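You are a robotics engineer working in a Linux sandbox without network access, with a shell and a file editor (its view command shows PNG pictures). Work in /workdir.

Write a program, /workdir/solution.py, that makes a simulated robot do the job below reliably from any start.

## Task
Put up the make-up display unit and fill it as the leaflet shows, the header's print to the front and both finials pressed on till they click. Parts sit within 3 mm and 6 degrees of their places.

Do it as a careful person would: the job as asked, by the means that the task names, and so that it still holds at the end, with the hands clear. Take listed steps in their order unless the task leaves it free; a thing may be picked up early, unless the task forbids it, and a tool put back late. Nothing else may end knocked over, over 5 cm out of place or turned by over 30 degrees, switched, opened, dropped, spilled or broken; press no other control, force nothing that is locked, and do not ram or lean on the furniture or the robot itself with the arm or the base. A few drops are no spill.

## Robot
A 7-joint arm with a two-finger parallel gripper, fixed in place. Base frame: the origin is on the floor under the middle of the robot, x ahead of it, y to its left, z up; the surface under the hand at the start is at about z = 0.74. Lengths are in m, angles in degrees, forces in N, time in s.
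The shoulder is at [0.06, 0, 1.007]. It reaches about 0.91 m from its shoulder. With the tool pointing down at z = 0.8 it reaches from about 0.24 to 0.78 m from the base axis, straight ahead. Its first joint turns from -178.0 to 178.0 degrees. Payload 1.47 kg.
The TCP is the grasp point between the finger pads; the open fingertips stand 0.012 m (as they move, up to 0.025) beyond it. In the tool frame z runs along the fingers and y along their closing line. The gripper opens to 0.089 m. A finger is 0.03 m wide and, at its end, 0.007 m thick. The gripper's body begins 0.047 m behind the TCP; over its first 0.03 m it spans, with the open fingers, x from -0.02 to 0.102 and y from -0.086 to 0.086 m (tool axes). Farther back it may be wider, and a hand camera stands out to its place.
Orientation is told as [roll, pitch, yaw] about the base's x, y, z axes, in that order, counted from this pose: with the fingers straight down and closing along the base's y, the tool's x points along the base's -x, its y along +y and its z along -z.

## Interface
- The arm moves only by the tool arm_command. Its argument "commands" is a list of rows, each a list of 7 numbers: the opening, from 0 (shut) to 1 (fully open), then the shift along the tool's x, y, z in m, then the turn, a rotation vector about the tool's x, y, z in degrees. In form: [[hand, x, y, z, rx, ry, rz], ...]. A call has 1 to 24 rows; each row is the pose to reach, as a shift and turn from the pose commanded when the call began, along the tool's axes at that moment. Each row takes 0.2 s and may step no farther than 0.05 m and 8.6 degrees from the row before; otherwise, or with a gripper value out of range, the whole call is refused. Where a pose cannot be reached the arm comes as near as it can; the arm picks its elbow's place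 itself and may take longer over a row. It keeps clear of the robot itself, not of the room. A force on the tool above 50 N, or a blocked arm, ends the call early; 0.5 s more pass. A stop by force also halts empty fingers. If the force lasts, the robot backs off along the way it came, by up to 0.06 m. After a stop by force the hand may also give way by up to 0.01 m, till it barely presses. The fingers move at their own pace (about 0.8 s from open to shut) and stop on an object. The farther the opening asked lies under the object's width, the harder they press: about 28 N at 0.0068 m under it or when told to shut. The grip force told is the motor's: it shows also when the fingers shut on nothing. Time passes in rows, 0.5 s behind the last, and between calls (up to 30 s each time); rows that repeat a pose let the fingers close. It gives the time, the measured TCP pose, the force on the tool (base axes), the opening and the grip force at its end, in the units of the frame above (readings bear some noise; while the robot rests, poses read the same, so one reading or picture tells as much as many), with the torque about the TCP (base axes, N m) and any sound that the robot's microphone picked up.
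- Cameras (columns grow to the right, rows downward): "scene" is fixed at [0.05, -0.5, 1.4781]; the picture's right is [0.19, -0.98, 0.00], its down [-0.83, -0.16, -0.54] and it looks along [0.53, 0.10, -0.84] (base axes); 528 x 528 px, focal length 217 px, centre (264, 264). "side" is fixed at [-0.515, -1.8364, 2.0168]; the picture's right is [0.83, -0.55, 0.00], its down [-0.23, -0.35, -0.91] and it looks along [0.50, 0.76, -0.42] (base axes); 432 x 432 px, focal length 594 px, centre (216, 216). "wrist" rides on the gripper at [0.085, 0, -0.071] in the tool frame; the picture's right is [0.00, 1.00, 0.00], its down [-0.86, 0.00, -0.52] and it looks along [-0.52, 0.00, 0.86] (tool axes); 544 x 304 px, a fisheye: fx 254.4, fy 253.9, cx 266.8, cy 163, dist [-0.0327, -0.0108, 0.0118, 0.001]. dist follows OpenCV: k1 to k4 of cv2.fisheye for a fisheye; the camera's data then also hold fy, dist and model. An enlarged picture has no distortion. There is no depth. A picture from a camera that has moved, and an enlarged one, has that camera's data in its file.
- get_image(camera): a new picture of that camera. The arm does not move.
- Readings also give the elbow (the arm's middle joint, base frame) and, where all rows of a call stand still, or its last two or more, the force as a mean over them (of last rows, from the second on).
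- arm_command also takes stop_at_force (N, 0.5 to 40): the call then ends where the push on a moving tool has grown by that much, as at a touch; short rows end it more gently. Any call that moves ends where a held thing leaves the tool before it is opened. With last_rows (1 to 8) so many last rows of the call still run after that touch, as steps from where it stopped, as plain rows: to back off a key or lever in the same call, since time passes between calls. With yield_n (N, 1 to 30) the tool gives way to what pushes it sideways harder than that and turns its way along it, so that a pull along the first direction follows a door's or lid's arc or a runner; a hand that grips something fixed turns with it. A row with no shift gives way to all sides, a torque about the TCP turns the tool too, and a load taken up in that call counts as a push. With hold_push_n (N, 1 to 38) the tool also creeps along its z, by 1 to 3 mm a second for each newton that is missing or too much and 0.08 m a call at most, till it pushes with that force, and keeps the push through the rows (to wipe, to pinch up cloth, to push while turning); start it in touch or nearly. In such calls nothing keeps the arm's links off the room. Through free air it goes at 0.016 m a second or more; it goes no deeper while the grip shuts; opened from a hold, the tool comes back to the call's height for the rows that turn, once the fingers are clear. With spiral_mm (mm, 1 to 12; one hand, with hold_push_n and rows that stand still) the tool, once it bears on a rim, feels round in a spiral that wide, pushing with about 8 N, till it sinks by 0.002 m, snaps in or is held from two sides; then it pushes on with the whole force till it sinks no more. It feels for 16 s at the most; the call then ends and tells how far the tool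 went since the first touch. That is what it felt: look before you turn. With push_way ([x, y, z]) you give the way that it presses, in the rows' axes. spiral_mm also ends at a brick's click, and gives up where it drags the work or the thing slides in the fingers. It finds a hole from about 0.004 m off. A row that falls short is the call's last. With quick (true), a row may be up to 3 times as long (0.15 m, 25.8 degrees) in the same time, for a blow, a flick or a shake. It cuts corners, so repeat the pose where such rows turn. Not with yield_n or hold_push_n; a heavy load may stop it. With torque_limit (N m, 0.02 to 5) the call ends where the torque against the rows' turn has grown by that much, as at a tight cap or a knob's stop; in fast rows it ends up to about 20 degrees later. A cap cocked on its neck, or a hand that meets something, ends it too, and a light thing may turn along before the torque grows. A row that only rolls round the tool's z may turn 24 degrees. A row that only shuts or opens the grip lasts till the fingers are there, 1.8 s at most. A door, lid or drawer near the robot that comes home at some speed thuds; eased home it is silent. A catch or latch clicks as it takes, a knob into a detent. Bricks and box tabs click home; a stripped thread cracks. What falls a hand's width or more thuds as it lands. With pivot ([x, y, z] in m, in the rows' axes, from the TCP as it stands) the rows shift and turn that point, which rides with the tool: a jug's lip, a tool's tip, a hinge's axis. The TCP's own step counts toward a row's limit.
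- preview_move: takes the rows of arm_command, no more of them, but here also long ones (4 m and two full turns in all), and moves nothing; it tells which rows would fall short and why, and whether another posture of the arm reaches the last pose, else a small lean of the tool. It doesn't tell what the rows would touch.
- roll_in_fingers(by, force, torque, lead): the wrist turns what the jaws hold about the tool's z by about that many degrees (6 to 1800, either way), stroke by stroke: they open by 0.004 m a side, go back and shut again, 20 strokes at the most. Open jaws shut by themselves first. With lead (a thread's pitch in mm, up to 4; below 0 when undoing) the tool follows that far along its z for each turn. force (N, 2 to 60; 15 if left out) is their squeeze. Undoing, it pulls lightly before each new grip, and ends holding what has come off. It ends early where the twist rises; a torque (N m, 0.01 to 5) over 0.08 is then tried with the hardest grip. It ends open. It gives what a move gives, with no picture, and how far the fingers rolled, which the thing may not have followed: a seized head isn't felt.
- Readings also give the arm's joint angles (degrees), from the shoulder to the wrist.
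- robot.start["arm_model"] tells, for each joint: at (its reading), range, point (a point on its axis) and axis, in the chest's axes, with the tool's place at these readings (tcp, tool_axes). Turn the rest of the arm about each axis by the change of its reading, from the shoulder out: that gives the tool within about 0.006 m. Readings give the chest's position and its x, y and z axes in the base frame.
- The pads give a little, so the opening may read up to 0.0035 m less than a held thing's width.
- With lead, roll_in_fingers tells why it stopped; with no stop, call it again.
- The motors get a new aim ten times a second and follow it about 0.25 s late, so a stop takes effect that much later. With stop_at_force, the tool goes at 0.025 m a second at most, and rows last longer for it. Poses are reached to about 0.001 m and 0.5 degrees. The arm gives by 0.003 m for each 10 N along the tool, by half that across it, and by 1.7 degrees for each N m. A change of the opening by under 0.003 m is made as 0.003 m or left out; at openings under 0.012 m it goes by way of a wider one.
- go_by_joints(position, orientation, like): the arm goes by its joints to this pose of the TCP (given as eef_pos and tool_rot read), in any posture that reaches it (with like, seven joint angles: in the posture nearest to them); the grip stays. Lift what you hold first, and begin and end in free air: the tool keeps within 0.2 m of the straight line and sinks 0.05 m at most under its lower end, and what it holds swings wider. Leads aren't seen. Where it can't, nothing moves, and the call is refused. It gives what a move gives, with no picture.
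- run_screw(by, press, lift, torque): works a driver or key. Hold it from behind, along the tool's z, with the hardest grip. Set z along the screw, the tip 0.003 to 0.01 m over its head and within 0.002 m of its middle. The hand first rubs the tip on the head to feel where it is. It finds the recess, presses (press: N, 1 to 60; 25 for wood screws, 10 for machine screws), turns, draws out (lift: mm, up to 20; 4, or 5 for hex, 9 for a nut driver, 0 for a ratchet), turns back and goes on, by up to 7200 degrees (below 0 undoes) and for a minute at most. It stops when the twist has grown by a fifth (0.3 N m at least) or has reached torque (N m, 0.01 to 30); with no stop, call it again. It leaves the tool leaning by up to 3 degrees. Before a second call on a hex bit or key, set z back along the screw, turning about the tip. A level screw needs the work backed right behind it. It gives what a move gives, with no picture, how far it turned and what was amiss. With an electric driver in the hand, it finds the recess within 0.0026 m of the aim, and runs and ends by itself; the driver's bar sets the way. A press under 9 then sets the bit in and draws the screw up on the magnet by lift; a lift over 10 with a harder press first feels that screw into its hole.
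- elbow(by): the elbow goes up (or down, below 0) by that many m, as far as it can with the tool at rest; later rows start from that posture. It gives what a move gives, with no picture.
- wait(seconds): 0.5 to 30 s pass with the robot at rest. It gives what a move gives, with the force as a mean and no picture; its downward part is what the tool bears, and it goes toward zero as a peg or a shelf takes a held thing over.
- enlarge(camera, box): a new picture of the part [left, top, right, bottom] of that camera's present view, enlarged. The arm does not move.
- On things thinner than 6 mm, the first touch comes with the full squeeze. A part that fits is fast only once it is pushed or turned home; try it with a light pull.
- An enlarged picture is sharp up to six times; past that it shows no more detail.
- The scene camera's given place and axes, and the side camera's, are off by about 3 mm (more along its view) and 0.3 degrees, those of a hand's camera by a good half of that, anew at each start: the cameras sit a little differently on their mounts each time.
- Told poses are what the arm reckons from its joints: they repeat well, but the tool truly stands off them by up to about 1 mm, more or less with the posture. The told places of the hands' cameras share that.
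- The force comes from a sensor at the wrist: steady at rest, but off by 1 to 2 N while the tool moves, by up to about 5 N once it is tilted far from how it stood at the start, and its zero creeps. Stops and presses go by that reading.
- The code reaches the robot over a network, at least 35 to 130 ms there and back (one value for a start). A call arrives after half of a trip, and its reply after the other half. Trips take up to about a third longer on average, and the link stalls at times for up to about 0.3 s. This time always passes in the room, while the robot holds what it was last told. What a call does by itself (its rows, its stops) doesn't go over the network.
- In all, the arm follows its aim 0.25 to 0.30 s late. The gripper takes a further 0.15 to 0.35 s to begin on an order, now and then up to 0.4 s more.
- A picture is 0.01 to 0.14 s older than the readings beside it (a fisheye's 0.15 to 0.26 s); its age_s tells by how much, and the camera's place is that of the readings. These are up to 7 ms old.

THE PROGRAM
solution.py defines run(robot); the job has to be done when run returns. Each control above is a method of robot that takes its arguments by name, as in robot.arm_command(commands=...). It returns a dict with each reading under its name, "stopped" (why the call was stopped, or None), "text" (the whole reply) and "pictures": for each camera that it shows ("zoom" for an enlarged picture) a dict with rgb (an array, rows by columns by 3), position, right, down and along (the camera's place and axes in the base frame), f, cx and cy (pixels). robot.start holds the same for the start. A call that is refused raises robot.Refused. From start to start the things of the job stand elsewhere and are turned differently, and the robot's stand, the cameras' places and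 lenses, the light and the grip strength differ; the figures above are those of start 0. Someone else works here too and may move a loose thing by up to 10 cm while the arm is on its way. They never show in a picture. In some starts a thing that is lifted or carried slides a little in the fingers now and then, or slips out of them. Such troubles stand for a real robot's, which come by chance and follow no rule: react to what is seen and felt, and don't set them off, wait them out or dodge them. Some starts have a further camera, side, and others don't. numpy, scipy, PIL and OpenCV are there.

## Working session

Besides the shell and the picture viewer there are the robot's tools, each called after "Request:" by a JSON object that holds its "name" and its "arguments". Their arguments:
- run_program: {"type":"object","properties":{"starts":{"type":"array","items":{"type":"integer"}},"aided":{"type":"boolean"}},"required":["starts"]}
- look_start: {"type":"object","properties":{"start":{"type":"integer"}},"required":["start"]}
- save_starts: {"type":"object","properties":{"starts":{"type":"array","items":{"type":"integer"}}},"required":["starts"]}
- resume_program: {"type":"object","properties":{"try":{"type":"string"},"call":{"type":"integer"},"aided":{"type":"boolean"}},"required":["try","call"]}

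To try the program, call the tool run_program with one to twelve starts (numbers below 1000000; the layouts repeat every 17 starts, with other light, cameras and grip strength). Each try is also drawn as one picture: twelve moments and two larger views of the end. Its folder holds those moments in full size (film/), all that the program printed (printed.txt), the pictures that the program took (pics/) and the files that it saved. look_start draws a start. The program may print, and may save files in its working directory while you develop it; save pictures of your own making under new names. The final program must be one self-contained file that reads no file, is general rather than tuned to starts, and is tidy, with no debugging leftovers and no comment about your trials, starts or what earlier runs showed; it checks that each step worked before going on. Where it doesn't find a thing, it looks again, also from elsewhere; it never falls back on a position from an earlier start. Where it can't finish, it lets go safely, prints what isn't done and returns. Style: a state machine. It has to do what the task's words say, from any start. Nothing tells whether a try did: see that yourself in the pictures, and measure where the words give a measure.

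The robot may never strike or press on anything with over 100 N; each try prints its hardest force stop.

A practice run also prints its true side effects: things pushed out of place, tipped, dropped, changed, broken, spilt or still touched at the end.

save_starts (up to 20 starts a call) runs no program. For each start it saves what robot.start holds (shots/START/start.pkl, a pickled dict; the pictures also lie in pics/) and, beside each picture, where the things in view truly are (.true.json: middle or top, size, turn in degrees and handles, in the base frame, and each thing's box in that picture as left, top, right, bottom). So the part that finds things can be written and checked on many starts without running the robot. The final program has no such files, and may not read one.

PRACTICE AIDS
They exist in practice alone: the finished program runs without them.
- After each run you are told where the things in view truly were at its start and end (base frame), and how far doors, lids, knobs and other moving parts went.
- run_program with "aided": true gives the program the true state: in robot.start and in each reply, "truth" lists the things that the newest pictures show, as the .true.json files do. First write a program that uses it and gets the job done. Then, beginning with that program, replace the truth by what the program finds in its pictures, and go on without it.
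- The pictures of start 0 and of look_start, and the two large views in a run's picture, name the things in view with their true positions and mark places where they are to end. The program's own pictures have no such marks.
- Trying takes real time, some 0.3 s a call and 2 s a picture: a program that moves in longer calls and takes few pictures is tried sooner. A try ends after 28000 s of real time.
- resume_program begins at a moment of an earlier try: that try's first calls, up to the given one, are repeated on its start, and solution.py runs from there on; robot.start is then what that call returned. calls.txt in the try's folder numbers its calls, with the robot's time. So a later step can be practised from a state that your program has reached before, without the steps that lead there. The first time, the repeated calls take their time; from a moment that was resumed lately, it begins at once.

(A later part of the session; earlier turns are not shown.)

```bash
cd /workdir && cat src/60_arm.py src/55_plan.py
```

```text
# ------------------------------------------------------------- moving the arm

ROW_STEP, ROW_TURN, MOST_ROWS = 0.046, 8.0, 24
CLEAR_HEIGHT = 1.1
PRESS_STEP = 3 * MM
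ELBOW_DRIFT, WOUND_UP = 20, 70  # of the third joint: from where the elbow is raised, and where that won't do


class Trouble(Exception):
    """Something isn't as it should be; the text says what."""


class Arm:
    def __init__(self, robot):
        self.robot, self.reply, self.mount = robot, robot.start, CAMERA_MOUNT
        self.opening = FULL_OPENING
        self.grip = None  # the tool's pose in the axes of the thing that it holds
        self.clicks = 0  # heard so far
        self._lens = None

    @property
    def tool(self):
        axes = Rotation.from_euler("xyz", self.reply["tool_rot"], degrees=True).as_matrix()
        return pose(self.reply["eef_pos"], axes) @ FINGERS_DOWN

    @property
    def width(self):
        return self.reply["gripper_width"]

    @property
    def drift(self):
        """Straight moves let the elbow wander, till the joints reach their ends."""
        return abs(self.reply["joint angles"][2])

    def rows(self, poses, **options):
        """One call through these poses; tells whether it got to the last one unhindered."""
        steps = inverse(self.tool) @ np.asarray(poses)
        rows = np.c_[np.full(len(steps), self.opening / FULL_OPENING), place_of(steps), turn_of(steps)]
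        self.reply = self.robot.arm_command(commands=rows.tolist(), **options)
        self.clicks += any(sound in str(self.reply.get("heard")) for sound in ("snap", "click"))
        distance, angle = apart(self.tool, poses[-1])
        return not self.reply["stopped"] and distance < 0.006 and angle < 2.5

    def follow(self, path, step=ROW_STEP, rest=0, **options):
        """Goes along a path of poses that lie close together."""
        while True:
            picked, last = [], self.tool
            while len(picked) < MOST_ROWS - rest and len(path):
                distance, angle = apart(last, path[:60])
                count = max(1, np.logical_and.accumulate((distance <= step) & (angle <= ROW_TURN)).sum())
                last, path = path[count - 1], path[count:]
                picked.append(last)
            if not self.rows(picked + [last] * rest * (not len(path)), **options):
                return False
            if not len(path):
                return True

    def within_reach(self, poses):
        return drawn_in(poses, np.zeros(3) if self.grip is None else place_of(inverse(self.grip)))

    def _path(self, stops, step):
        stops = [self.tool, *stops]
        return self.within_reach(np.concatenate([line(a, b, step, 2) for a, b in zip(stops, stops[1:])]))

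    def go(self, *stops, rest=0, step=ROW_STEP):
        """Goes straight from stop to stop in free air."""
        there = self.follow(self._path(stops, step / 4), step, rest)
        if not (there or self.reply["stopped"]) and apart(self.tool, stops[-1])[0] < 0.02:
            there = self.follow(self._path(stops[-1:], step / 4), step, rest)
        if not there:
            raise Trouble(f"the arm didn't get where it should ({self.reply['stopped'] or 'it fell short'})")

    def come_down_to(self, goal, **options):
        """Goes level till it is over the goal, and then straight down."""
        self.go(shifted(goal, (self.tool[2, 3] - goal[2, 3]) * Z), goal, **options)

    def feel(self, stops, force, step, rest=0):
        """Creeps from stop to stop till it is there or touches; tells whether it touched."""
        self.follow(self._path(stops, 0.99 * step), step, rest, stop_at_force=force)
        return bool(self.reply["stopped"])

    def worm_down(self, force):
        """Pushes down, feeling round for the hole if it bears on a rim."""
        tool = self.tool
        self.rows([tool] * 4, hold_push_n=force, spiral_mm=3, push_way=(-tool[2, :3]).tolist())

    def wipe(self, way, force):
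        """Goes sideways while it keeps pushing down."""
        tool = self.tool
        self.rows(shifted(tool, np.outer(np.linspace(0, 1, MOST_ROWS), way * [1, 1, 0])), hold_push_n=force,
                  push_way=(-tool[2, :3]).tolist())

    def press(self, most):
        """Pushes down harder step by step till it clicks, and lets up again; tells whether it clicked.

        The arm gives under the load, also sideways, so each step aims at the first place anew.
        """
        start, clicks, zero = self.tool, self.clicks, self.reply["wrist_force"][2]
        wound = np.eye(4)  # how far the commanded pose has got ahead of the tool
        for _ in range(MOST_ROWS):
            goal = shifted(start, (self.tool[2, 3] - start[2, 3] - PRESS_STEP) * Z)
            wound = wound @ inverse(self.tool) @ goal
            self.rows([goal] * 2)
            if (self.clicks > clicks or self.reply["stopped"] or self.reply["wrist_force"][2] - zero > most
                    or start[2, 3] - self.tool[2, 3] > 0.016):
                break
        if not self.reply["stopped"]:
            self.rows(line(self.tool, self.tool @ inverse(wound), 0.01, 2))
        return self.clicks > clicks

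    def open_to(self, opening):
        self.opening = opening
        self.rows([self.tool])

    def withdraw(self):
        """Goes up and then in toward the shoulder, each as far as the arm can."""
        self.follow(line(self.tool, shifted(self.tool, max(CLEAR_HEIGHT - self.tool[2, 3], 0) * Z), 0.01, 2))
        inner = 0.45 * heading(bearing(place_of(self.tool))) + CLEAR_HEIGHT * Z
        self.follow(line(self.tool, shifted(self.tool, inner - place_of(self.tool)), 0.01, 2))

    def jump(self, goal):
        """Goes by the joints into the posture that the plans count on, if it may. Needs free air."""
        angles = Rotation.from_matrix((goal @ FINGERS_DOWN)[:3, :3]).as_euler("xyz", degrees=True)
        try:
            self.reply = self.robot.go_by_joints(position=place_of(goal).tolist(), orientation=angles.tolist(),
                                                 like=posture(goal).angles.tolist())
        except self.robot.Refused:
            return False
        return not self.reply["stopped"]

    def keep_elbow_up(self):
        if self.drift > ELBOW_DRIFT:
            self.reply = self.robot.elbow(by=0.2)

    def wide_view(self):
        self._lens = self.robot.get_image(camera="wrist")["pictures"]["wrist"]
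        return View(self._lens, self.width, self.mount)

    def close_view(self, points=None, margin=15):
        """An enlarged picture that takes in the points, or else the whole middle of the view."""
        wide = View(self._lens, self.width, self.mount)
        wide.camera = self.tool @ self.mount
        size = np.array(wide.rgb.shape[1::-1])
        half, centre = size.min() // 2 - 2, wide.centre
        if points is not None:
            pixels = np.clip(wide.project(points), 0, size)
            half = min(half, max(48, np.ptp(pixels, axis=0).max() / 2 + margin))
            centre = (pixels.min(0) + pixels.max(0)) / 2
        centre = np.clip(centre, half, size - half)
        box = [int(v) for v in (*(centre.round() - int(half)), *(centre.round() + int(half)))]
        return View(self.robot.enlarge(camera="wrist", box=box)["pictures"]["zoom"], self.width, self.mount)


# ------------------------------------------------------------ planning grasps

# A way to take a kind of thing (mm): the bearing of the closing line and the width along it, the heights
# between which the pads bear, how far under the top the fingertips may end, shifts to the side, how far the
# fingers reach past the line that they bear on, their most lean, and the roll after which all this holds.
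Purchase = namedtuple("Purchase", "bearing width span depths offsets overs lean roll",
                      defaults=((0,), (15.5, 11, 7, 4), 180, 0))
PURCHASES = {
    "rail": [Purchase(90, 35, (0, 31), (13, 18), (0, -15, 15, -30, 30), (15.5,), 30)],
    "lipstick": [Purchase(0, 19, (35, 73), (14, 24, 32, 40)), Purchase(0, 18.5, (1, 33), (50, 62, 72))],
    "bottle": [Purchase(0, 22.6, (60, 86), (16, 25, 33)), Purchase(0, 29, (3, 53), (55, 65, 75))],
    "pot": [Purchase(0, 37, (1, 24), (10, 12, 18, 25, 30))],
    "post": [Purchase(90, 18, (0, 134), (24, 36, 55)), Purchase(0, 22, (0, 134), (24, 36, 55))],
    "header": [Purchase(b, 4, (0, 99), (22, 32), (0, -20, 20, -40, 40), (15.5,), 30) for b in (90, 270)],
    "finial": [Purchase(0, 24.7, (0.5, 14.3), (15, 17.5, 23.5, 28))],
}
# Less sure ones, for things that have fallen awkwardly.
MAKESHIFTS = {
    "rail": [Purchase(b, width, (0, 31), (13, 18), (0, -30, 30, -55, 55, -75, 75), (15.5,), lean, roll)
             for b, width, lean, roll in ((90, 35, 180, 0), (90, 32, 90, 90), (270, 32, 90, 90))],
    "lipstick": [Purchase(0, 19, (35, 73), (14, 24, 40), (-6, 6), (4,)),
                 Purchase(0, 18.5, (1, 33), (62, 72), (-6, 6), (4,)),
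                 *(Purchase(b, 74, (1, 18), (7, 14), lean=30, roll=90) for b in (90, 270))],
    "pot": [Purchase(0, 37, (1, 24), (6,)), *(Purchase(b, 25, (3, 34), (14, 24), lean=0, roll=90) for b in (90, 270))],
    "post": [Purchase(b, width, (0, 134), (24, 55, 90, 120), (-6, 0, 6), (4,)) for b, width in ((90, 18), (0, 22))],
    "finial": [Purchase(0, 24.7, (0.5, 14.3), (11,)),
               *(Purchase(b, 20.5, (5, 20), (12, 17), lean=0, roll=90) for b in (90, 270))],
}
PAD_HALF, PAD_LENGTH = 13.5 * MM, 35 * MM
SLACK_OPENING = 9 * MM  # how much wider than the thing the fingers open
LOOK_HEIGHT = 0.045
STEADY_LEAN = 30  # a part goes into its seat only if the fingers lean on it no more than this
ROOMY, FAIR = 8.0, 2.0  # marks of moves
OPEN_ROOM = [(14, -3), (30, -25), (50, -50)]  # around a thing that lies in the open: to the side and underneath

Hold = namedtuple("Hold", "grip width lean cost")  # grip: the tool's pose in the thing's axes
Move = namedtuple("Move", "thing hold pick place seat mark")  # without a seat the thing is only set down


def opening_for(hold):
    return max(hold.width + SLACK_OPENING, 15 * MM)


def hand_around(hold):
    return hand_points(opening_for(hold), hold.width)


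@lru_cache(maxsize=None)
def holds(kind, makeshift):
    """All the ways to have a kind of thing between the pads."""
    shape, found = SHAPES[kind], []
    for way in PURCHASES[kind] + MAKESHIFTS.get(kind, []) * makeshift:
        hand, tip = surface(hand_shape(way.width * MM)), fingertip(way.width * MM)
        needed = np.where(hand[:, 2] < tip - PAD_LENGTH - 5 * MM, 5 * MM, -MM)
        rolled = pose(shape.middle) @ turn(way.roll * X)
        half = apply(inverse(rolled), shape.corners)[:, 2].max()
        top = rolled @ pose(half * Z) @ turn((way.bearing - 90) * Z) @ FINGERS_DOWN
        for lean, over, depth, offset in product(range(-way.lean, way.lean + 1, 15), way.overs, way.depths, way.offsets):
            cos, sin = np.abs(heading(lean)[:2])
            fingertips = np.array([offset + np.copysign(1, lean) * (over - 15.5 * cos), 0, depth - 15.5 * sin]) * MM
            grip = top @ pose(fingertips) @ turn(lean * Y) @ pose(-tip * Z)
            axis = apply(top, np.outer(2 * half - np.arange(*way.span) * MM, Z) + offset * MM * X)
            x, _, z = apply(inverse(grip), axis).T
            contact = axis[(np.abs(x) < PAD_HALF) & (z < tip) & (z > tip - PAD_LENGTH)]
            sure = len(contact) >= 7 and abs(lean) <= 150 and (lean or over == 15.5)
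            if (sure or makeshift and len(contact) >= 4) and (shape.distance(apply(grip, hand)) > needed).all():
                lever = np.linalg.norm((contact.mean(0) - shape.middle) * [1, 1, sin])
                cost = 12 / min(len(contact), 24) + lever / (0.01 if offset else 0.02) + (not sure) * (15.5 - over) / 5
                found.append(Hold(grip, way.width * MM, round(angle_between(grip[:3, 2], -Z)), cost))
    return found


def touching(lean):
    """The tool's pose when the shut fingertips bear on the origin; leaning ones do so with their edge."""
    return FINGERS_DOWN @ turn(lean * Y) @ pose([np.sign(lean) * (PAD_HALF - 3 * MM), 0, -fingertip(0)])


def approach(tool, height):
    """The tool's pose this far back on its way down, which runs between the fingers' faces."""
    closing = tool[..., :3, 1]
    return shifted(tool, height * unit(Z - closing[..., 2:] * closing))


def marks(tools, points, carried, relief):
    """How good these poses are for the hand, and the points that it carries, to come down to; -inf if it can't."""
    out = np.full(len(tools), -np.inf)
    lean, slope = angle_between(tools[:, :3, 2], -Z), np.abs(angle_between(tools[:, :3, 1], Z) - 90)
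    index = np.flatnonzero((lean < 95) & (slope < 47))
    if not len(index):
        return out
    index = index[reachable(tools[index], 1)]
    out[index] = np.minimum(relief.grade(tools[index], points),
                            relief.grade(approach(tools[index], 0.02), points[::3]))
    index = np.flatnonzero(np.isfinite(out))
    if not len(index):
        return out
    sight = np.linspace(place_of(CAMERA_MOUNT), carried.mean(0), 40)[:-8]
    out[index] -= 1.5 * (relief.lack(tools[index], sight, [(7, -10)])[0] > 0)
    rise = relief.lack(tools[index], np.vstack([points[::3], carried]), [LEAST_ROOM])[0]
    raised = approach(tools[index], np.maximum(rise, LOOK_HEIGHT)[:, None])
    out[index[~reachable(drawn_in(raised), 0.5)]] = -np.inf
    angles, stretch, _ = posture(tools)
    return (out - lean / 20 - slope / 8 - (np.abs(angles[:, 6]) / 110) ** 2
            - np.maximum(stretch - 0.6, 0) * 20 - np.maximum(np.abs(angles[:, 4]) - 45, 0) / 30)


def best_pose(frames, hold, shape, relief):
    """The best of the tool poses that have this hold on a thing at one of the frames, and its mark."""
    tools = frames @ hold.grip
    grades = marks(tools, hand_around(hold), apply(inverse(hold.grip), surface(shape)[::3]), relief)
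    return tools[grades.argmax()], grades.max()


def picks(thing, relief, most_lean, makeshift=False):
    """(mark, hold, tool pose) for each hold that can be had on the thing as it is."""
    frame = thing.pose
    if not thing.shape.symmetry and thing.tilt > 1:
        frame = turned_like(thing.shape, frame, pose(axes=np.column_stack(
            [level := unit(np.cross(Z, frame[:3, 2])), np.cross(frame[:3, 2], level), frame[:3, 2]])))
    found = []
    for hold in holds(thing.kind, makeshift):
        if hold.lean <= most_lean:
            tool, mark = best_pose(frame @ equal_turns(thing.shape), hold, thing.shape, relief)
            if np.isfinite(mark):
                found.append((mark - hold.cost, hold, tool))
    return found


def best_move(thing, options, frames, relief, seat=None):
    """The best way to take the thing by one of the options to one of the frames; or None."""
    best = None
    for mark, hold, pick in sorted(options, key=lambda option: -option[0]) if len(frames) else ():
        if best and mark + sum(grade[2] for grade in GRADES) < best.mark:
            break
        place, more = best_pose(frames, hold, thing.shape, relief)
        if np.isfinite(more) and (best is None or mark + more > best.mark):
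            best = Move(thing, hold, pick, place, seat, mark + more)
    return best


def out_of_ease(spots):
    """How far spots lie from the ring in which the hand can lean every way."""
    return np.maximum(np.abs(np.linalg.norm(spots[..., :2] - SHOULDER[:2], axis=-1) - 0.51) - 0.07, 0)


def free_spots(scene, relief, near, radius, count=6):
    """Flat places on the table or a mat with much room around them."""
    coarse, every = relief.grown(4)[::5, ::5], 5 * CELL
    spots = np.dstack([np.moveaxis(np.indices(coarse.shape), 0, -1) * every + MAP[0], coarse])
    inside = ((spots[..., :2] > scene.table[0] + 0.03) & (spots[..., :2] < scene.table[1] - 0.03)).all(-1)
    low = coarse < TABLE_Z + (MAT_TOP + 2) * MM
    even = cv2.morphologyEx(coarse, cv2.MORPH_GRADIENT, np.ones((3, 3))) < 2 * MM
    flat = ndimage.distance_transform_edt(inside & low & even) * every > min(radius, 0.03) + 0.012
    flat &= out_of_ease(spots) < 0.12
    worth = (np.minimum(ndimage.distance_transform_edt(low) * every, 0.09) - 0.5 * out_of_ease(spots)
             - 0.1 * np.linalg.norm(spots - near, axis=-1))
    spots, worth, picked = spots[flat], worth[flat], []
    while len(picked) < count and len(spots):
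        picked.append(spots[worth.argmax()])
        far = np.linalg.norm(spots - picked[-1], axis=1) > 0.08
        spots, worth = spots[far], worth[far]
    return np.reshape(picked, (-1, 3))


def resting_poses(shape, spots, stances, relief):
    """The poses in which a shape has room to rest in one of the stances, with its middle over one of the spots."""
    frames = stances @ pose(-shape.middle)
    frames[:, 2, 3] -= lowest(shape, frames)
    frames = (pose(spots)[:, None] @ frames).reshape(-1, 4, 4)
    return frames[relief.lack(frames, surface(shape), [(7, -2)])[0] < 0]


def is_blocked(scene, thing, seat):
    """Whether another thing lies over a seat."""
    relief = Relief(scene, thing.name, "base", *(carrier.name for carrier in scene.carriers(seat)))
    return relief.lack(scene.seat_pose(seat)[None], surface(thing.shape), [(0, -5)]).max() > 0


def after(move):
    return move.thing.at(move.place @ inverse(move.hold.grip))


def plan_seating(scene, thing, seat):
    if is_blocked(scene, thing, seat):
        return None
    relief = Relief(scene, thing.name)
    options = [(mark - hold.lean / 10, hold, pick)
               for mark, hold, pick in picks(thing, relief, 90 if thing.kind == "finial" else STEADY_LEAN)]
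    return best_move(thing, options, scene.seat_pose(seat) @ equal_turns(thing.shape), relief, seat)


def plan_standing(scene, thing, makeshift):
    """The move that stands a thing on a free spot."""
    relief, shape = Relief(scene, thing.name), thing.shape
    spots = free_spots(scene, relief, thing.middle, np.hypot(*shape.corners.T[:2]).max())
    frames = resting_poses(shape, spots, turn(np.arange(0, 360, 20)[:, None] * Z), relief)
    return best_move(thing, picks(thing, relief, 90, makeshift), frames, relief)


def plan_laying(scene, thing, makeshift, seat=None):
    """The move that lays a thing down; with a seat, so that it can be stood up or taken there next.

    The rail is set on its end, since it can't be rolled between the pads.
    """
    relief, shape = Relief(scene, thing.name), thing.shape
    options, moves = picks(thing, relief, 180, makeshift), []
    spins = (90, 270) if thing.kind == "rail" else (0, 90, 180, 270)
    spots = free_spots(scene, relief, thing.middle, shape.radius) if options else []
    for spot, angle in product(spots, (90, -90, 45, -45, 0)):
        stances = turn((bearing(spot - SHOULDER) + angle + 90) * Z) @ turn(90 * X) @ turn(np.outer(spins, Z))
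        move = best_move(thing, options, resting_poses(shape, spot[None], stances, relief), relief)
        then = move if not (move and seat) else (plan_standing(scene, after(move), thing.kind == "rail")
                                                 or plan_seating(scene, after(move), seat))
        if then:
            moves.append(move._replace(mark=min(move.mark, then.mark)))
            if moves[-1].mark > 2 * FAIR or len(moves) == 5:
                break
    return max(moves, key=lambda move: move.mark, default=None)


def plan_aside(scene, thing, makeshift):
    return plan_standing(scene, thing, makeshift) or plan_laying(scene, thing, makeshift)


def plan_dragging(scene, thing):
    """The move that draws a thing into the open, under the shut fingertips."""
    relief, shape = Relief(scene, thing.name), thing.shape
    ways = heading(np.arange(0, 360, 5))[:, None] * np.arange(0, 0.12, 0.005)[:, None]
    frames, ends = shifted(thing.pose, ways.reshape(-1, 3)), thing.middle + ways
    core = shape.middle + 0.88 * (surface(shape) - shape.middle)
    free = relief.lack(frames, core, [(0, -1)]).reshape(ways.shape[:2]) < 0
    free &= ((ends[..., :2] > scene.table[0] + 0.05) & (ends[..., :2] < scene.table[1] - 0.05)).all(-1)
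    free[:, 0] = True
    crowding = relief.lack(rested(shape, frames, scene), surface(shape)[::3], OPEN_ROOM).clip(0, 0.03).sum(0)
    costs = crowding.reshape(free.shape) + 0.2 * out_of_ease(ends) + 0.05 * np.linalg.norm(ways, axis=-1)
    costs[~np.logical_and.accumulate(free, axis=1)] = np.inf
    top = pose([*thing.middle[:2], thing.corners[:, 2].max()]) @ turn(np.arange(0, 360, 15)[:, None] * Z)
    tools = np.concatenate([top @ touching(lean) for lean in range(-60, 61, 15)])
    for index in costs.min(1).argsort():
        if costs[index].min() > costs[0, 0] - 3 * MM:
            break
        way = ways[index, costs[index].argmin()]
        grades = np.min([marks(shifted(tools, part * way), hand_points(0.015, 0.0), fingertip(0) * Z[None], relief)
                         for part in (0, 1 / 3, 2 / 3, 1)], axis=0)
        if np.isfinite(grades.max()):
            tool = tools[grades.argmax()]
            return Move(thing, Hold(inverse(thing.pose) @ tool, 0.0, 0, 0), tool, shifted(tool, way), None, grades.max())
    return None


def plan_pressing(scene, seat):
    """The move that sets the shut fingertips on the top of what sits in a seat."""
    thing = scene.occupant(seat)
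    frames = scene.seat_pose(seat) @ equal_turns(thing.shape)
    for lean in (0, 6, -6, 12, -12, 20, -20):
        hold = Hold(pose(thing.shape.height * Z) @ touching(lean), 0.0, lean, 0)
        tool, mark = best_pose(frames, hold, thing.shape, Relief(scene, thing.name))
        if np.isfinite(mark):
            return Move(thing, hold, tool, tool, seat, mark)
    return None
```

```bash
cd /workdir && cat src/70_job.py
```

```text
# -------------------------------------------------------------------- the job

# Where the camera stands for the survey and what it looks at.
SURVEY = [((0.47, -0.42), (0.51, -0.42)), ((0.42, -0.20), (0.45, -0.20)), ((0.55, -0.05), (0.55, -0.05)),
          ((0.47, 0.00), (0.30, 0.00)), ((0.43, 0.17), (0.45, 0.17)), ((0.47, 0.42), (0.51, 0.40)),
          ((0.66, 0.44), (0.66, 0.36)), ((0.78, 0.14), (0.66, 0.17)), ((0.78, -0.14), (0.62, -0.14)),
          ((0.71, -0.38), (0.61, -0.37))]
SURVEY_HEIGHT, OVER_ALL = 1.15, 1.035
CALIBRATION = [(1.02, -110), (0.93, -110), (0.93, -40), (0.93, 40), (0.93, 110), (1.02, 110)]  # height, twist
SHUT = 0.3 * MM  # what the opening reads at the most with nothing between the fingers
HOVER = 0.005  # of a part's foot over the mouth of its seat
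LIGHT_TOUCH, DRAG_FORCE, TOUCH, PRESS_FORCE = 3.0, 4.0, 6.0, 42.0
HOME = 3.5 * MM  # how far over its seat's floor a part may seem to stop
HOPS = (0, 1, -1, 0.5, -0.5, 2, -2, 0, 1.5, -1.5)  # where a corner of the header tries for its groove (mm)
MOST_SETBACKS, MOST_LOOKS, MOST_ALARMS, MOST_TROUBLES = 9, 3, 2, 25


class State(Enum):
    START = auto()
    SURVEY = auto()
    CHOOSE = auto()
    APPROACH = auto()
    DRAG = auto()
    GRASP = auto()
    CARRY = auto()
    ALIGN = auto()
    THREAD = auto()
    INSERT = auto()
    SET_DOWN = auto()
    RELEASE = auto()
    PRESS = auto()
    RECOVER = auto()
    PUT_BACK = auto()
    FINISH = auto()
    DONE = auto()


class Job:
    """Each state has the method of its name, which does its work and gives the next state."""

    def __init__(self, robot):
        self.arm, self.scene = Arm(robot), Scene()
        self.move = None  # what is being done
        self.surveyed = False  # nothing was touched since the last survey
        self.clicked = set()  # the seats whose finials are fast
        self.setbacks, self.alarms = Counter(), Counter()  # by the things' names
        self.troubles = 0

    def run(self):
        state = State.START
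        while state is not State.DONE:
            try:
                state = getattr(self, state.name.lower())()
            except (Trouble, self.arm.robot.Refused) as trouble:
                print(f"{state.name.lower()}: {trouble}")
                self.troubles += 1
                if self.move:
                    self.setbacks[self.move.thing.name] += 1
                state = State.DONE if state is State.FINISH else State.RECOVER

    # ---- states

    def start(self):
        tool = self.arm.tool
        self.arm.rows(shifted(tool, np.outer(np.arange(1, 9) / 8, Z) * max(CLEAR_HEIGHT - tool[2, 3], 0)))
        return State.SURVEY

    def survey(self):
        scene, views = self.scene, []
        for attempt in range(MOST_LOOKS):
            views = views[-2 * len(SURVEY):] + self.look_around(attempt)
            if "base" not in scene.things:
                self.calibrate(views)
            scene.recognise(views)
            if all(self.setbacks[thing.name] >= MOST_SETBACKS for thing in scene.missing()):
                break
        for thing in scene.missing():
            self.setbacks[thing.name] = MOST_SETBACKS
        self.surveyed = True
        return State.CHOOSE if "base" in scene.things else State.FINISH

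    def choose(self):
        scene = self.scene
        for seat in self.unclicked():
            self.move = plan_pressing(scene, seat)
            if self.move and self.setbacks[self.move.thing.name] < MOST_SETBACKS:
                self.surveyed = False
                return State.PRESS
        self.move = None
        empty = [seat for seat in SEATS if not scene.occupant(seat)]
        if any(seat.kind == "header" for seat in empty):  # the finials would shut its grooves
            empty = [seat for seat in empty if seat.kind != "finial"]
        placed = [scene.occupant(seat) for seat in SEATS]
        loose = [t for t in scene.besides()
                 if t.kind in PURCHASES and t not in placed and self.setbacks[t.name] < MOST_SETBACKS]
        for step in sorted({seat.step for seat in empty}):
            pairs = [(thing, seat) for seat in empty if seat.step == step and scene.carriers(seat)
                     for thing in loose if (thing.kind, thing.paint) == (seat.kind, seat.paint)]
            self.move = self.plan(pairs, loose)
            if self.move:
                self.surveyed = False
                return State.APPROACH
            if pairs and not self.surveyed:
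                return State.SURVEY
        return State.FINISH if self.surveyed else State.SURVEY

    def approach(self):
        arm, move = self.arm, self.move
        if arm.drift > WOUND_UP:
            self.fly_anew(self.survey_poses(0)[2])
        self.travel(approach(move.pick, LOOK_HEIGHT), opening_for(move.hold))
        self.watch(0.4)
        for _ in range(MOST_LOOKS):
            old = self.scene.things[move.thing.name]
            thing = self.locate(old, arm.close_view(old.corners, 25), loose=True)
            if abs(thing.tilt - old.tilt) > 4 or apart(old.pose, thing.pose)[1] > 15:
                self.setbacks[thing.name] += 1
                return State.CHOOSE
            self.move = move = move._replace(thing=thing, pick=thing.pose @ inverse(old.pose) @ move.pick)
            height = arm.tool[2, 3] - move.pick[2, 3]
            if height < 2 * LOOK_HEIGHT and apart(arm.tool, approach(move.pick, height))[0] < 4 * MM:
                break
            self.check_room(move.pick)
            arm.come_down_to(approach(move.pick, LOOK_HEIGHT), step=0.03, rest=2)
        return State.GRASP if move.hold.width else State.DRAG

    def drag(self):
        """Draws a thing that can't be taken where it lies into the open."""
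        arm, (thing, _, pick, place, *_) = self.arm, self.move
        self.setbacks[thing.name] += 1
        arm.open_to(0)
        arm.go(approach(pick, arm.tool[2, 3] - pick[2, 3]), approach(pick, 2 * HOME), step=0.02)
        if not arm.feel([approach(pick, -3 * HOME)], LIGHT_TOUCH, 0.0015):
            raise Trouble(f"the fingertips didn't meet the {thing.name}")
        arm.wipe(place_of(place) - place_of(pick), DRAG_FORCE)
        arm.go(shifted(arm.tool, (pick[2, 3] + 0.02 - arm.tool[2, 3]) * Z), step=0.012)
        return State.SURVEY

    def grasp(self):
        arm, (thing, hold, pick, *_) = self.arm, self.move
        top = thing.corners[:, 2].max() - pick[2, 3] + fingertip(arm.opening)
        above = approach(pick, min(top + 0.012, arm.tool[2, 3] - pick[2, 3]))
        arm.go(approach(pick, arm.tool[2, 3] - pick[2, 3]), above, step=0.02)
        if arm.feel([above, pick], TOUCH, 0.005):
            raise Trouble(f"the hand met something on its way down to the {thing.name}")
        off = inverse(pick) @ arm.tool
        arm.open_to(0)
        if not self.has(hold):
            arm.open_to(opening_for(hold))
            raise Trouble(f"the fingers didn't close on the {thing.name}")
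        arm.grip = hold.grip @ pose(place_of(off) * [1, 0, 1]) @ turn(turn_of(off) * Y)
        del self.scene.things[thing.name]
        return State.CARRY

    def carry(self):
        arm, seat = self.arm, self.move.seat
        arm.go(shifted(arm.tool, 0.025 * Z), step=0.008)
        self.check_hold()
        self.travel(shifted(self.goal(), ((seat.depth if seat else 0) + HOVER) * Z))
        self.watch(0.2)
        return State.ALIGN if seat else State.SET_DOWN

    def align(self):
        arm, seat = self.arm, self.move.seat
        for look in range(2 * MOST_LOOKS):
            if not self.look_at_seat() and look == 1:
                arm.go(shifted(arm.tool, LOOK_HEIGHT * Z), step=0.012, rest=2)
                self.look_at_seat()
            hover = shifted(self.goal(), (seat.depth + HOVER) * Z)
            distance, angle = apart(self.held.pose, arm.within_reach(hover) @ inverse(arm.grip))
            if distance < 1.5 * MM and angle < 0.7:
                return State.THREAD if seat.kind == "header" else State.INSERT
            self.check_room(self.goal())
            arm.go(shifted(hover, max(arm.tool[2, 3] - hover[2, 3], HOVER) * Z), step=0.012)
            if arm.feel([hover], TOUCH, 0.005, rest=2):
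                arm.go(shifted(arm.tool, 0.02 * Z), step=0.012, rest=2)
        raise Trouble(f"the {self.move.thing.name} didn't come to rest over its seat")

    def thread(self):
        """Leads the header's corners into the grooves one after the other.

        The posts rock in their sockets and would follow a corner that rubs on
        them, so a corner that doesn't go in is lifted before it tries again.
        """
        arm, half = self.arm, self.move.thing.shape.halves[0, 0]
        mouth = shifted(self.seat_pose(), self.move.seat.depth * Z)
        side = np.sign(mouth[:3, 0] @ (SHOULDER - posture(arm.tool).wrist))

        def tool_at(outward, first, second):
            """From how far the first corner is pushed outward, and each corner's (across, up), in mm."""
            corner, other = np.array([side * half, 0, 0]), np.array([-side * half, 0, 0])
            shift, reach = np.array([side * outward, *first]) * MM, np.array([side * outward, *second]) * MM
            tilt = swing(other - corner, other + reach - corner - shift)
            return mouth @ shifted(turned_about(np.eye(4), corner, tilt), shift) @ arm.grip

        def lower(high, low):
            for hop in HOPS:
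                arm.go(high(hop), step=0.004)
                if not arm.feel([low(hop)], LIGHT_TOUCH, 0.0012):
                    return hop
                arm.go(high(hop), step=0.004)
            raise Trouble("the header doesn't find the grooves")

        found = lower(lambda hop: tool_at(-2.5, (hop, 4), (0, 17)), lambda hop: tool_at(-2.5, (hop, -8), (0, 5)))
        lower(lambda hop: tool_at(1.5, (found, -8), (hop, 5)), lambda hop: tool_at(1.5, (found, -8), (hop, -8)))
        return State.INSERT

    def insert(self):
        arm, seat, goal = self.arm, self.move.seat, self.goal()
        height, clicks = arm.tool[2, 3] - goal[2, 3], arm.clicks
        arm.feel([shifted(goal, (height - MM) * Z), shifted(goal, -HOME * Z)], TOUCH, 0.002)
        if arm.tool[2, 3] - goal[2, 3] > HOME:
            arm.worm_down(12)
        if arm.clicks > clicks:
            self.clicked.add(seat.name)
        if arm.tool[2, 3] - goal[2, 3] < HOME:
            return State.RELEASE
        self.setbacks[self.move.thing.name] += 1
        arm.go(shifted(arm.tool, (goal[2, 3] + seat.depth + 2 * HOVER - arm.tool[2, 3]) * Z), step=0.008, rest=2)
        if self.setbacks[self.move.thing.name] % 3 == 0:
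            raise Trouble(f"the {self.move.thing.name} doesn't go into its seat")
        return State.ALIGN

    def set_down(self):
        arm = self.arm
        self.look_at_held(arm.close_view(self.held.corners))
        goal = self.goal()
        self.check_room(goal)
        arm.go(shifted(goal, (arm.tool[2, 3] - goal[2, 3]) * Z), step=0.02)
        touched = (arm.feel([shifted(goal, 8 * MM * Z)], TOUCH, 0.005)
                   or arm.feel([shifted(goal, -4 * MM * Z)], LIGHT_TOUCH, 0.0015))
        if not touched or arm.tool[2, 3] - goal[2, 3] > 4 * MM:
            raise Trouble(f"the {self.move.thing.name} didn't meet the ground where it should")
        return State.RELEASE

    def release(self):
        arm, move = self.arm, self.move
        self.check_hold()
        self.scene.put(self.held)
        arm.grip = None
        arm.open_to(opening_for(move.hold))
        thing = self.scene.things[move.thing.name]
        rise = thing.corners[:, 2].max() - arm.tool[2, 3] + fingertip(arm.opening) + 0.015
        arm.go(shifted(arm.tool, max(rise, 0.03) * Z), step=0.012, rest=2)
        self.locate(thing, arm.close_view(thing.corners, 25), [self.seat_pose()] if move.seat else [], loose=True)
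        if not (move.seat and self.scene.occupant(move.seat)):
            self.setbacks[thing.name] += 1
        return State.CHOOSE

    def press(self):
        """Presses a finial on with the tips of the shut fingers."""
        arm, (thing, hold, _, tool, seat, _) = self.arm, self.move
        self.travel(shifted(tool, 0.02 * Z), 0.035)
        for post in self.scene.carriers(seat):
            self.locate(post, arm.close_view(post.corners))
        tool = self.seat_pose() @ hold.grip
        arm.open_to(0)
        arm.go(shifted(tool, 0.02 * Z), shifted(tool, 2 * HOME * Z), step=0.008)
        if arm.press(PRESS_FORCE):
            self.clicked.add(seat.name)
        else:
            self.setbacks[thing.name] += 2
        arm.go(shifted(tool, 0.03 * Z), step=0.008)
        return State.CHOOSE

    def recover(self):
        if self.arm.grip is not None:
            self.arm.open_to(0)
            if self.arm.width > SHUT:
                return State.PUT_BACK
        self.arm.grip = self.move = None
        return State.SURVEY if self.troubles < MOST_TROUBLES else State.FINISH

    def put_back(self):
        """Returns the held thing to where it was taken; if that fails, it is lowered where it is."""
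        arm, move = self.arm, self.move
        try:
            self.travel(shifted(move.pick, 0.03 * Z))
            self.look_at_held(arm.close_view(self.held.corners))
            back = move.pick @ inverse(move.hold.grip) @ arm.grip
            arm.come_down_to(shifted(back, 0.03 * Z), step=0.02)
        except (Trouble, arm.robot.Refused) as trouble:
            print(f"put_back: {trouble}")
        if arm.width > SHUT:
            arm.feel([shifted(arm.tool, (TABLE_Z - self.held.corners[:, 2].min() - HOME) * Z)], LIGHT_TOUCH, 0.002)
            self.scene.put(self.held)
        arm.grip = None
        arm.open_to(max(arm.width, move.hold.width) + SLACK_OPENING)
        return State.RECOVER

    def finish(self):
        undone = [seat.name for seat in SEATS if "base" not in self.scene.things or not self.scene.occupant(seat)]
        undone += [f"{seat.name} (no click)" for seat in self.unclicked()] if "base" in self.scene.things else []
        print("Not in place: " + ", ".join(undone) if undone else "The display unit is up and filled.")
        self.fly(self.survey_poses(0)[2])
        return State.DONE

    # ---- planning

    def plan(self, pairs, loose):
        """The next move for these things and seats: one that gets a thing on, else one that makes room for that."""
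        for makeshift in (False, True):
            for scene in self.scene.doubted(dict(pairs)):
                if move := self.plan_onward(scene, pairs, makeshift):
                    return move
            hindrances = [other for pair in pairs for other in self.hindrances(scene, pair, loose, makeshift)]
            moves = (plan_aside(s, other, makeshift) for other in hindrances for s in self.scene.doubted([other]))
            if move := next(filter(None, moves), None):
                return move
        stuck = (thing for thing in [*dict(pairs), *hindrances] if not plan_aside(scene, thing, True))
        return next(filter(None, (plan_dragging(self.scene, thing) for thing in stuck if thing.kind != "header")), None)

    def plan_onward(self, scene, pairs, makeshift):
        """The best move into a seat, else a step on the way to one."""
        moves = []
        for thing, seat in pairs:
            moves += filter(None, [plan_seating(scene, thing, seat)])
            if moves and moves[-1].mark > ROOMY:
                break
        things = {thing: seat for thing, seat in pairs if thing.kind != "header"}
        if all(move.mark < FAIR - 2 * self.setbacks[move.thing.name] for move in moves):
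            standing = filter(None, (plan_standing(scene, thing, makeshift) for thing in things))
            moves += [move for move in standing if move.thing.tilt > 10 or plan_seating(scene, after(move), things[move.thing])]
        moves = moves or [move for thing in things if thing.tilt > 10 and (move := plan_laying(scene, thing, makeshift, things[thing]))]
        return max(moves, key=lambda move: move.mark + 3 * (move.seat is not None), default=None)

    def hindrances(self, scene, pair, loose, makeshift):
        """The loose things that keep a thing from getting on toward its seat."""
        thing, seat = pair
        ends = np.array([thing.middle, place_of(scene.seat_pose(seat))])
        gaps = {other: np.linalg.norm(ends - other.middle, axis=1).min() - other.shape.radius - thing.shape.radius
                for other in loose if other is not thing and other.kind != "header"}
        near = sorted((other for other in gaps if gaps[other] < 0.07), key=gaps.get)
        if not (near and self.plan_onward(scene.without(*near), [pair], makeshift)):
            return []
        return [other for other in near if self.plan_onward(scene.without(other), [pair], makeshift)] or near

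    def unclicked(self):
        return [seat for seat in SEATS
                if seat.kind == "finial" and self.scene.occupant(seat) and seat.name not in self.clicked]

    def seat_pose(self):
        move = self.move
        frame = self.scene.seat_pose(move.seat)
        if frame is None:
            raise Trouble(f"what carries the {move.seat.name} isn't in place")
        return turned_like(move.thing.shape, frame, after(move).pose)

    def goal(self):
        """The tool's pose when the held thing is where it is going. A slight tilt is left as it is."""
        move = self.move
        frame = self.seat_pose() if move.seat else after(move).pose
        tilt = swing(frame[:3, 2], self.held.pose[:3, 2])
        if np.linalg.norm(tilt) < 0.6 and apart(frame, self.held.pose)[0] < 0.12:
            frame = pose(place_of(frame), (turn(tilt) @ frame)[:3, :3])
        return frame @ self.arm.grip

    def check_room(self, tool):
        relief = Relief(self.scene.with_heap_lower(HEAP_DOUBTS[-1]), self.move.thing.name)
        if relief.lack(tool[None], hand_around(self.move.hold), [(0, 0)]).max() > 0:
            raise Trouble(f"there is no room for the hand at the {self.move.thing.name}")

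    # ---- moving

    @property
    def held(self):
        return self.move.thing.at(self.arm.tool @ inverse(self.arm.grip))

    def has(self, hold):
        return max(hold.width - 4.5 * MM, SHUT) < self.arm.width < hold.width + 3 * MM

    def check_hold(self):
        if not self.has(self.move.hold):
            raise Trouble(f"the {self.move.thing.name} slipped out of the fingers")

    def travel(self, goal, opening=None):
        """Takes the hand, and what it holds, over everything to a pose straight above the goal."""
        arm = self.arm
        points = hand_points(round(arm.width, 3), round(arm.width if opening is None else opening, 3))
        if arm.grip is not None:
            points = np.vstack([points, apply(inverse(arm.grip), surface(self.move.thing.shape))])
        path = Relief(self.scene).route(arm.tool, goal, points[::2], laden=arm.grip is not None)
        if path is None:
            raise Trouble("the arm has no free way there")
        if apart(arm.tool, path[0])[0] > 0.005:
            arm.go(path[0], step=0.03)
        arm.keep_elbow_up()
        arm.opening = arm.opening if opening is None else opening
        arm.go(*path[1:], rest=2)

    def fly(self, goal):
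        """Takes the empty hand to a pose high over the table."""
        arm = self.arm
        if arm.tool[2, 3] > OVER_ALL and arm.width > 0.08 and arm.jump(goal):
            return
        try:
            self.travel(goal, FULL_OPENING)
        except Trouble:
            if not self.fly_anew(goal):
                raise

    def fly_anew(self, goal):
        """The same from any posture, which is put right on the way; tells whether it could."""
        self.arm.withdraw()
        self.arm.open_to(FULL_OPENING)
        return self.arm.tool[2, 3] > OVER_ALL and self.arm.jump(goal)

    # ---- looking

    @staticmethod
    def survey_poses(attempt):
        """Later attempts look from a little to the side."""
        aside = 0.05 * (0, 1, -1)[attempt]
        poses = [looking([x - abs(aside) * (x > 0.6), y + aside, SURVEY_HEIGHT], [*target, TABLE_Z + 0.02],
                         0.3 * bearing(np.array([x, y]))) for (x, y), target in SURVEY]
        return [p for p in poses if reachable(p)]

    def look_around(self, attempt):
        poses, views = self.survey_poses(attempt), []
        first = int(apart(self.arm.tool, np.array(poses))[0].argmin())
        for tool in poses[first:] + poses[:first]:
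            self.fly(tool)
            views += [self.arm.wide_view(), self.arm.close_view()]
        return views

    def calibrate(self, views):
        """Finds the base and, from pictures of it, the camera's true place on the hand."""
        arm, base = self.arm, self.scene.find_base(views)
        if base:
            close = []
            for height, twist in CALIBRATION:
                place = np.r_[base.middle[:2], height]
                self.travel(shifted(leaning(np.zeros(3), bearing(place - SHOULDER) + 180 + twist), place))
                close.append(arm.close_view(base.corners))
            base, arm.mount = calibrate(base, close, arm.mount)
            self.scene.put(base)
            for view in views:
                view.mount_at(arm.mount)

    def watch(self, radius):
        """Checks that the things in sight around the hand still are where they were."""
        view = self.arm.wide_view()
        colours = [Colours(view, self.scene.grey)]
        for thing in self.scene.besides():
            if (thing.kind in ("leaflet", "header") or self.alarms[thing.name] >= MOST_ALARMS
                    or np.linalg.norm(thing.middle - place_of(view.tool)) > radius):
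                continue
            others = self.hiding(thing)
            share, seen = paint_seen(thing, colours, others)
            if seen > 0.15 and share < 0.12:
                result = fit(thing, [view], others, 0.002, (1, 1, 1, 1, 1, 1))
                if result.amount > 15 and result.share < GOOD_FIT:
                    self.alarms[thing.name] += 1
                    raise Trouble(f"the {thing.name} isn't where it was")

    def hiding(self, thing):
        """All that may stand between the camera and a thing."""
        return [t for t in self.scene.besides() + ([] if self.arm.grip is None else [self.held]) if t.name != thing.name]

    def locate(self, thing, view, alternatives=(), loose=False):
        """Brings a thing's pose up to date from a close picture, unless that shows too little of it."""
        others = self.hiding(thing)

        def fits(frames):
            starts = [(levelled(f), SETTLED) if thing.at(f).tilt < 1.5 else (f, (3, 3, 1, 2, 2, 3)) for f in frames]
            return [fit(thing.at(frame), [view], others, reach, slack)
                    for (frame, slack), reach in product(starts, (0.002, 0.005))]

        results = fits([thing.pose, *alternatives])
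        if results[0].amount < IN_SIGHT:
            return thing
        result = first_or_better(results)
        if loose and result.weakest < CLEAR_FIT:
            result = first_or_better([result] + fits(slid_poses(thing)))
        if loose and thing.kind != "header" and not convincing(result, CLEAR_FIT):
            result = reconsider(result, [Colours(view, self.scene.grey)], others, self.scene)
            result = result._replace(thing=self.scene.settled(result.thing, [view]))
        if not convincing(result, SURE_FIT if loose else GOOD_FIT):
            raise Trouble(f"the {thing.name} isn't where it was")
        thing = result.thing
        self.scene.put(by_its_pin(thing, [view], others) if thing.kind == "post" and thing.tilt > 10 else thing)
        return self.scene.things[thing.name]

    def look_at_held(self, view):
        """Brings the grip up to date; tells whether the picture allowed that."""
        self.check_hold()
        thing = self.move.thing.at(view.tool @ inverse(self.arm.grip))
        result = fit_held(thing, view, self.hiding(thing))
        if result:
            self.arm.grip = inverse(result.thing.pose) @ view.tool
        return result is not None

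    def look_at_seat(self):
        """Sees the held part and what carries its seat in the same picture.

        The header hides the posts.
        """
        seat, held = self.move.seat, self.held
        mouth = held.at(shifted(self.goal() @ inverse(self.arm.grip), seat.depth * Z))
        view = self.arm.close_view(np.vstack([held.corners, mouth.corners]), 20)
        seen = self.look_at_held(view)
        for carrier in self.scene.carriers(seat) if seat.kind != "header" else ():
            self.locate(carrier, view)
        return seen


def run(robot):
    Job(robot).run()
```

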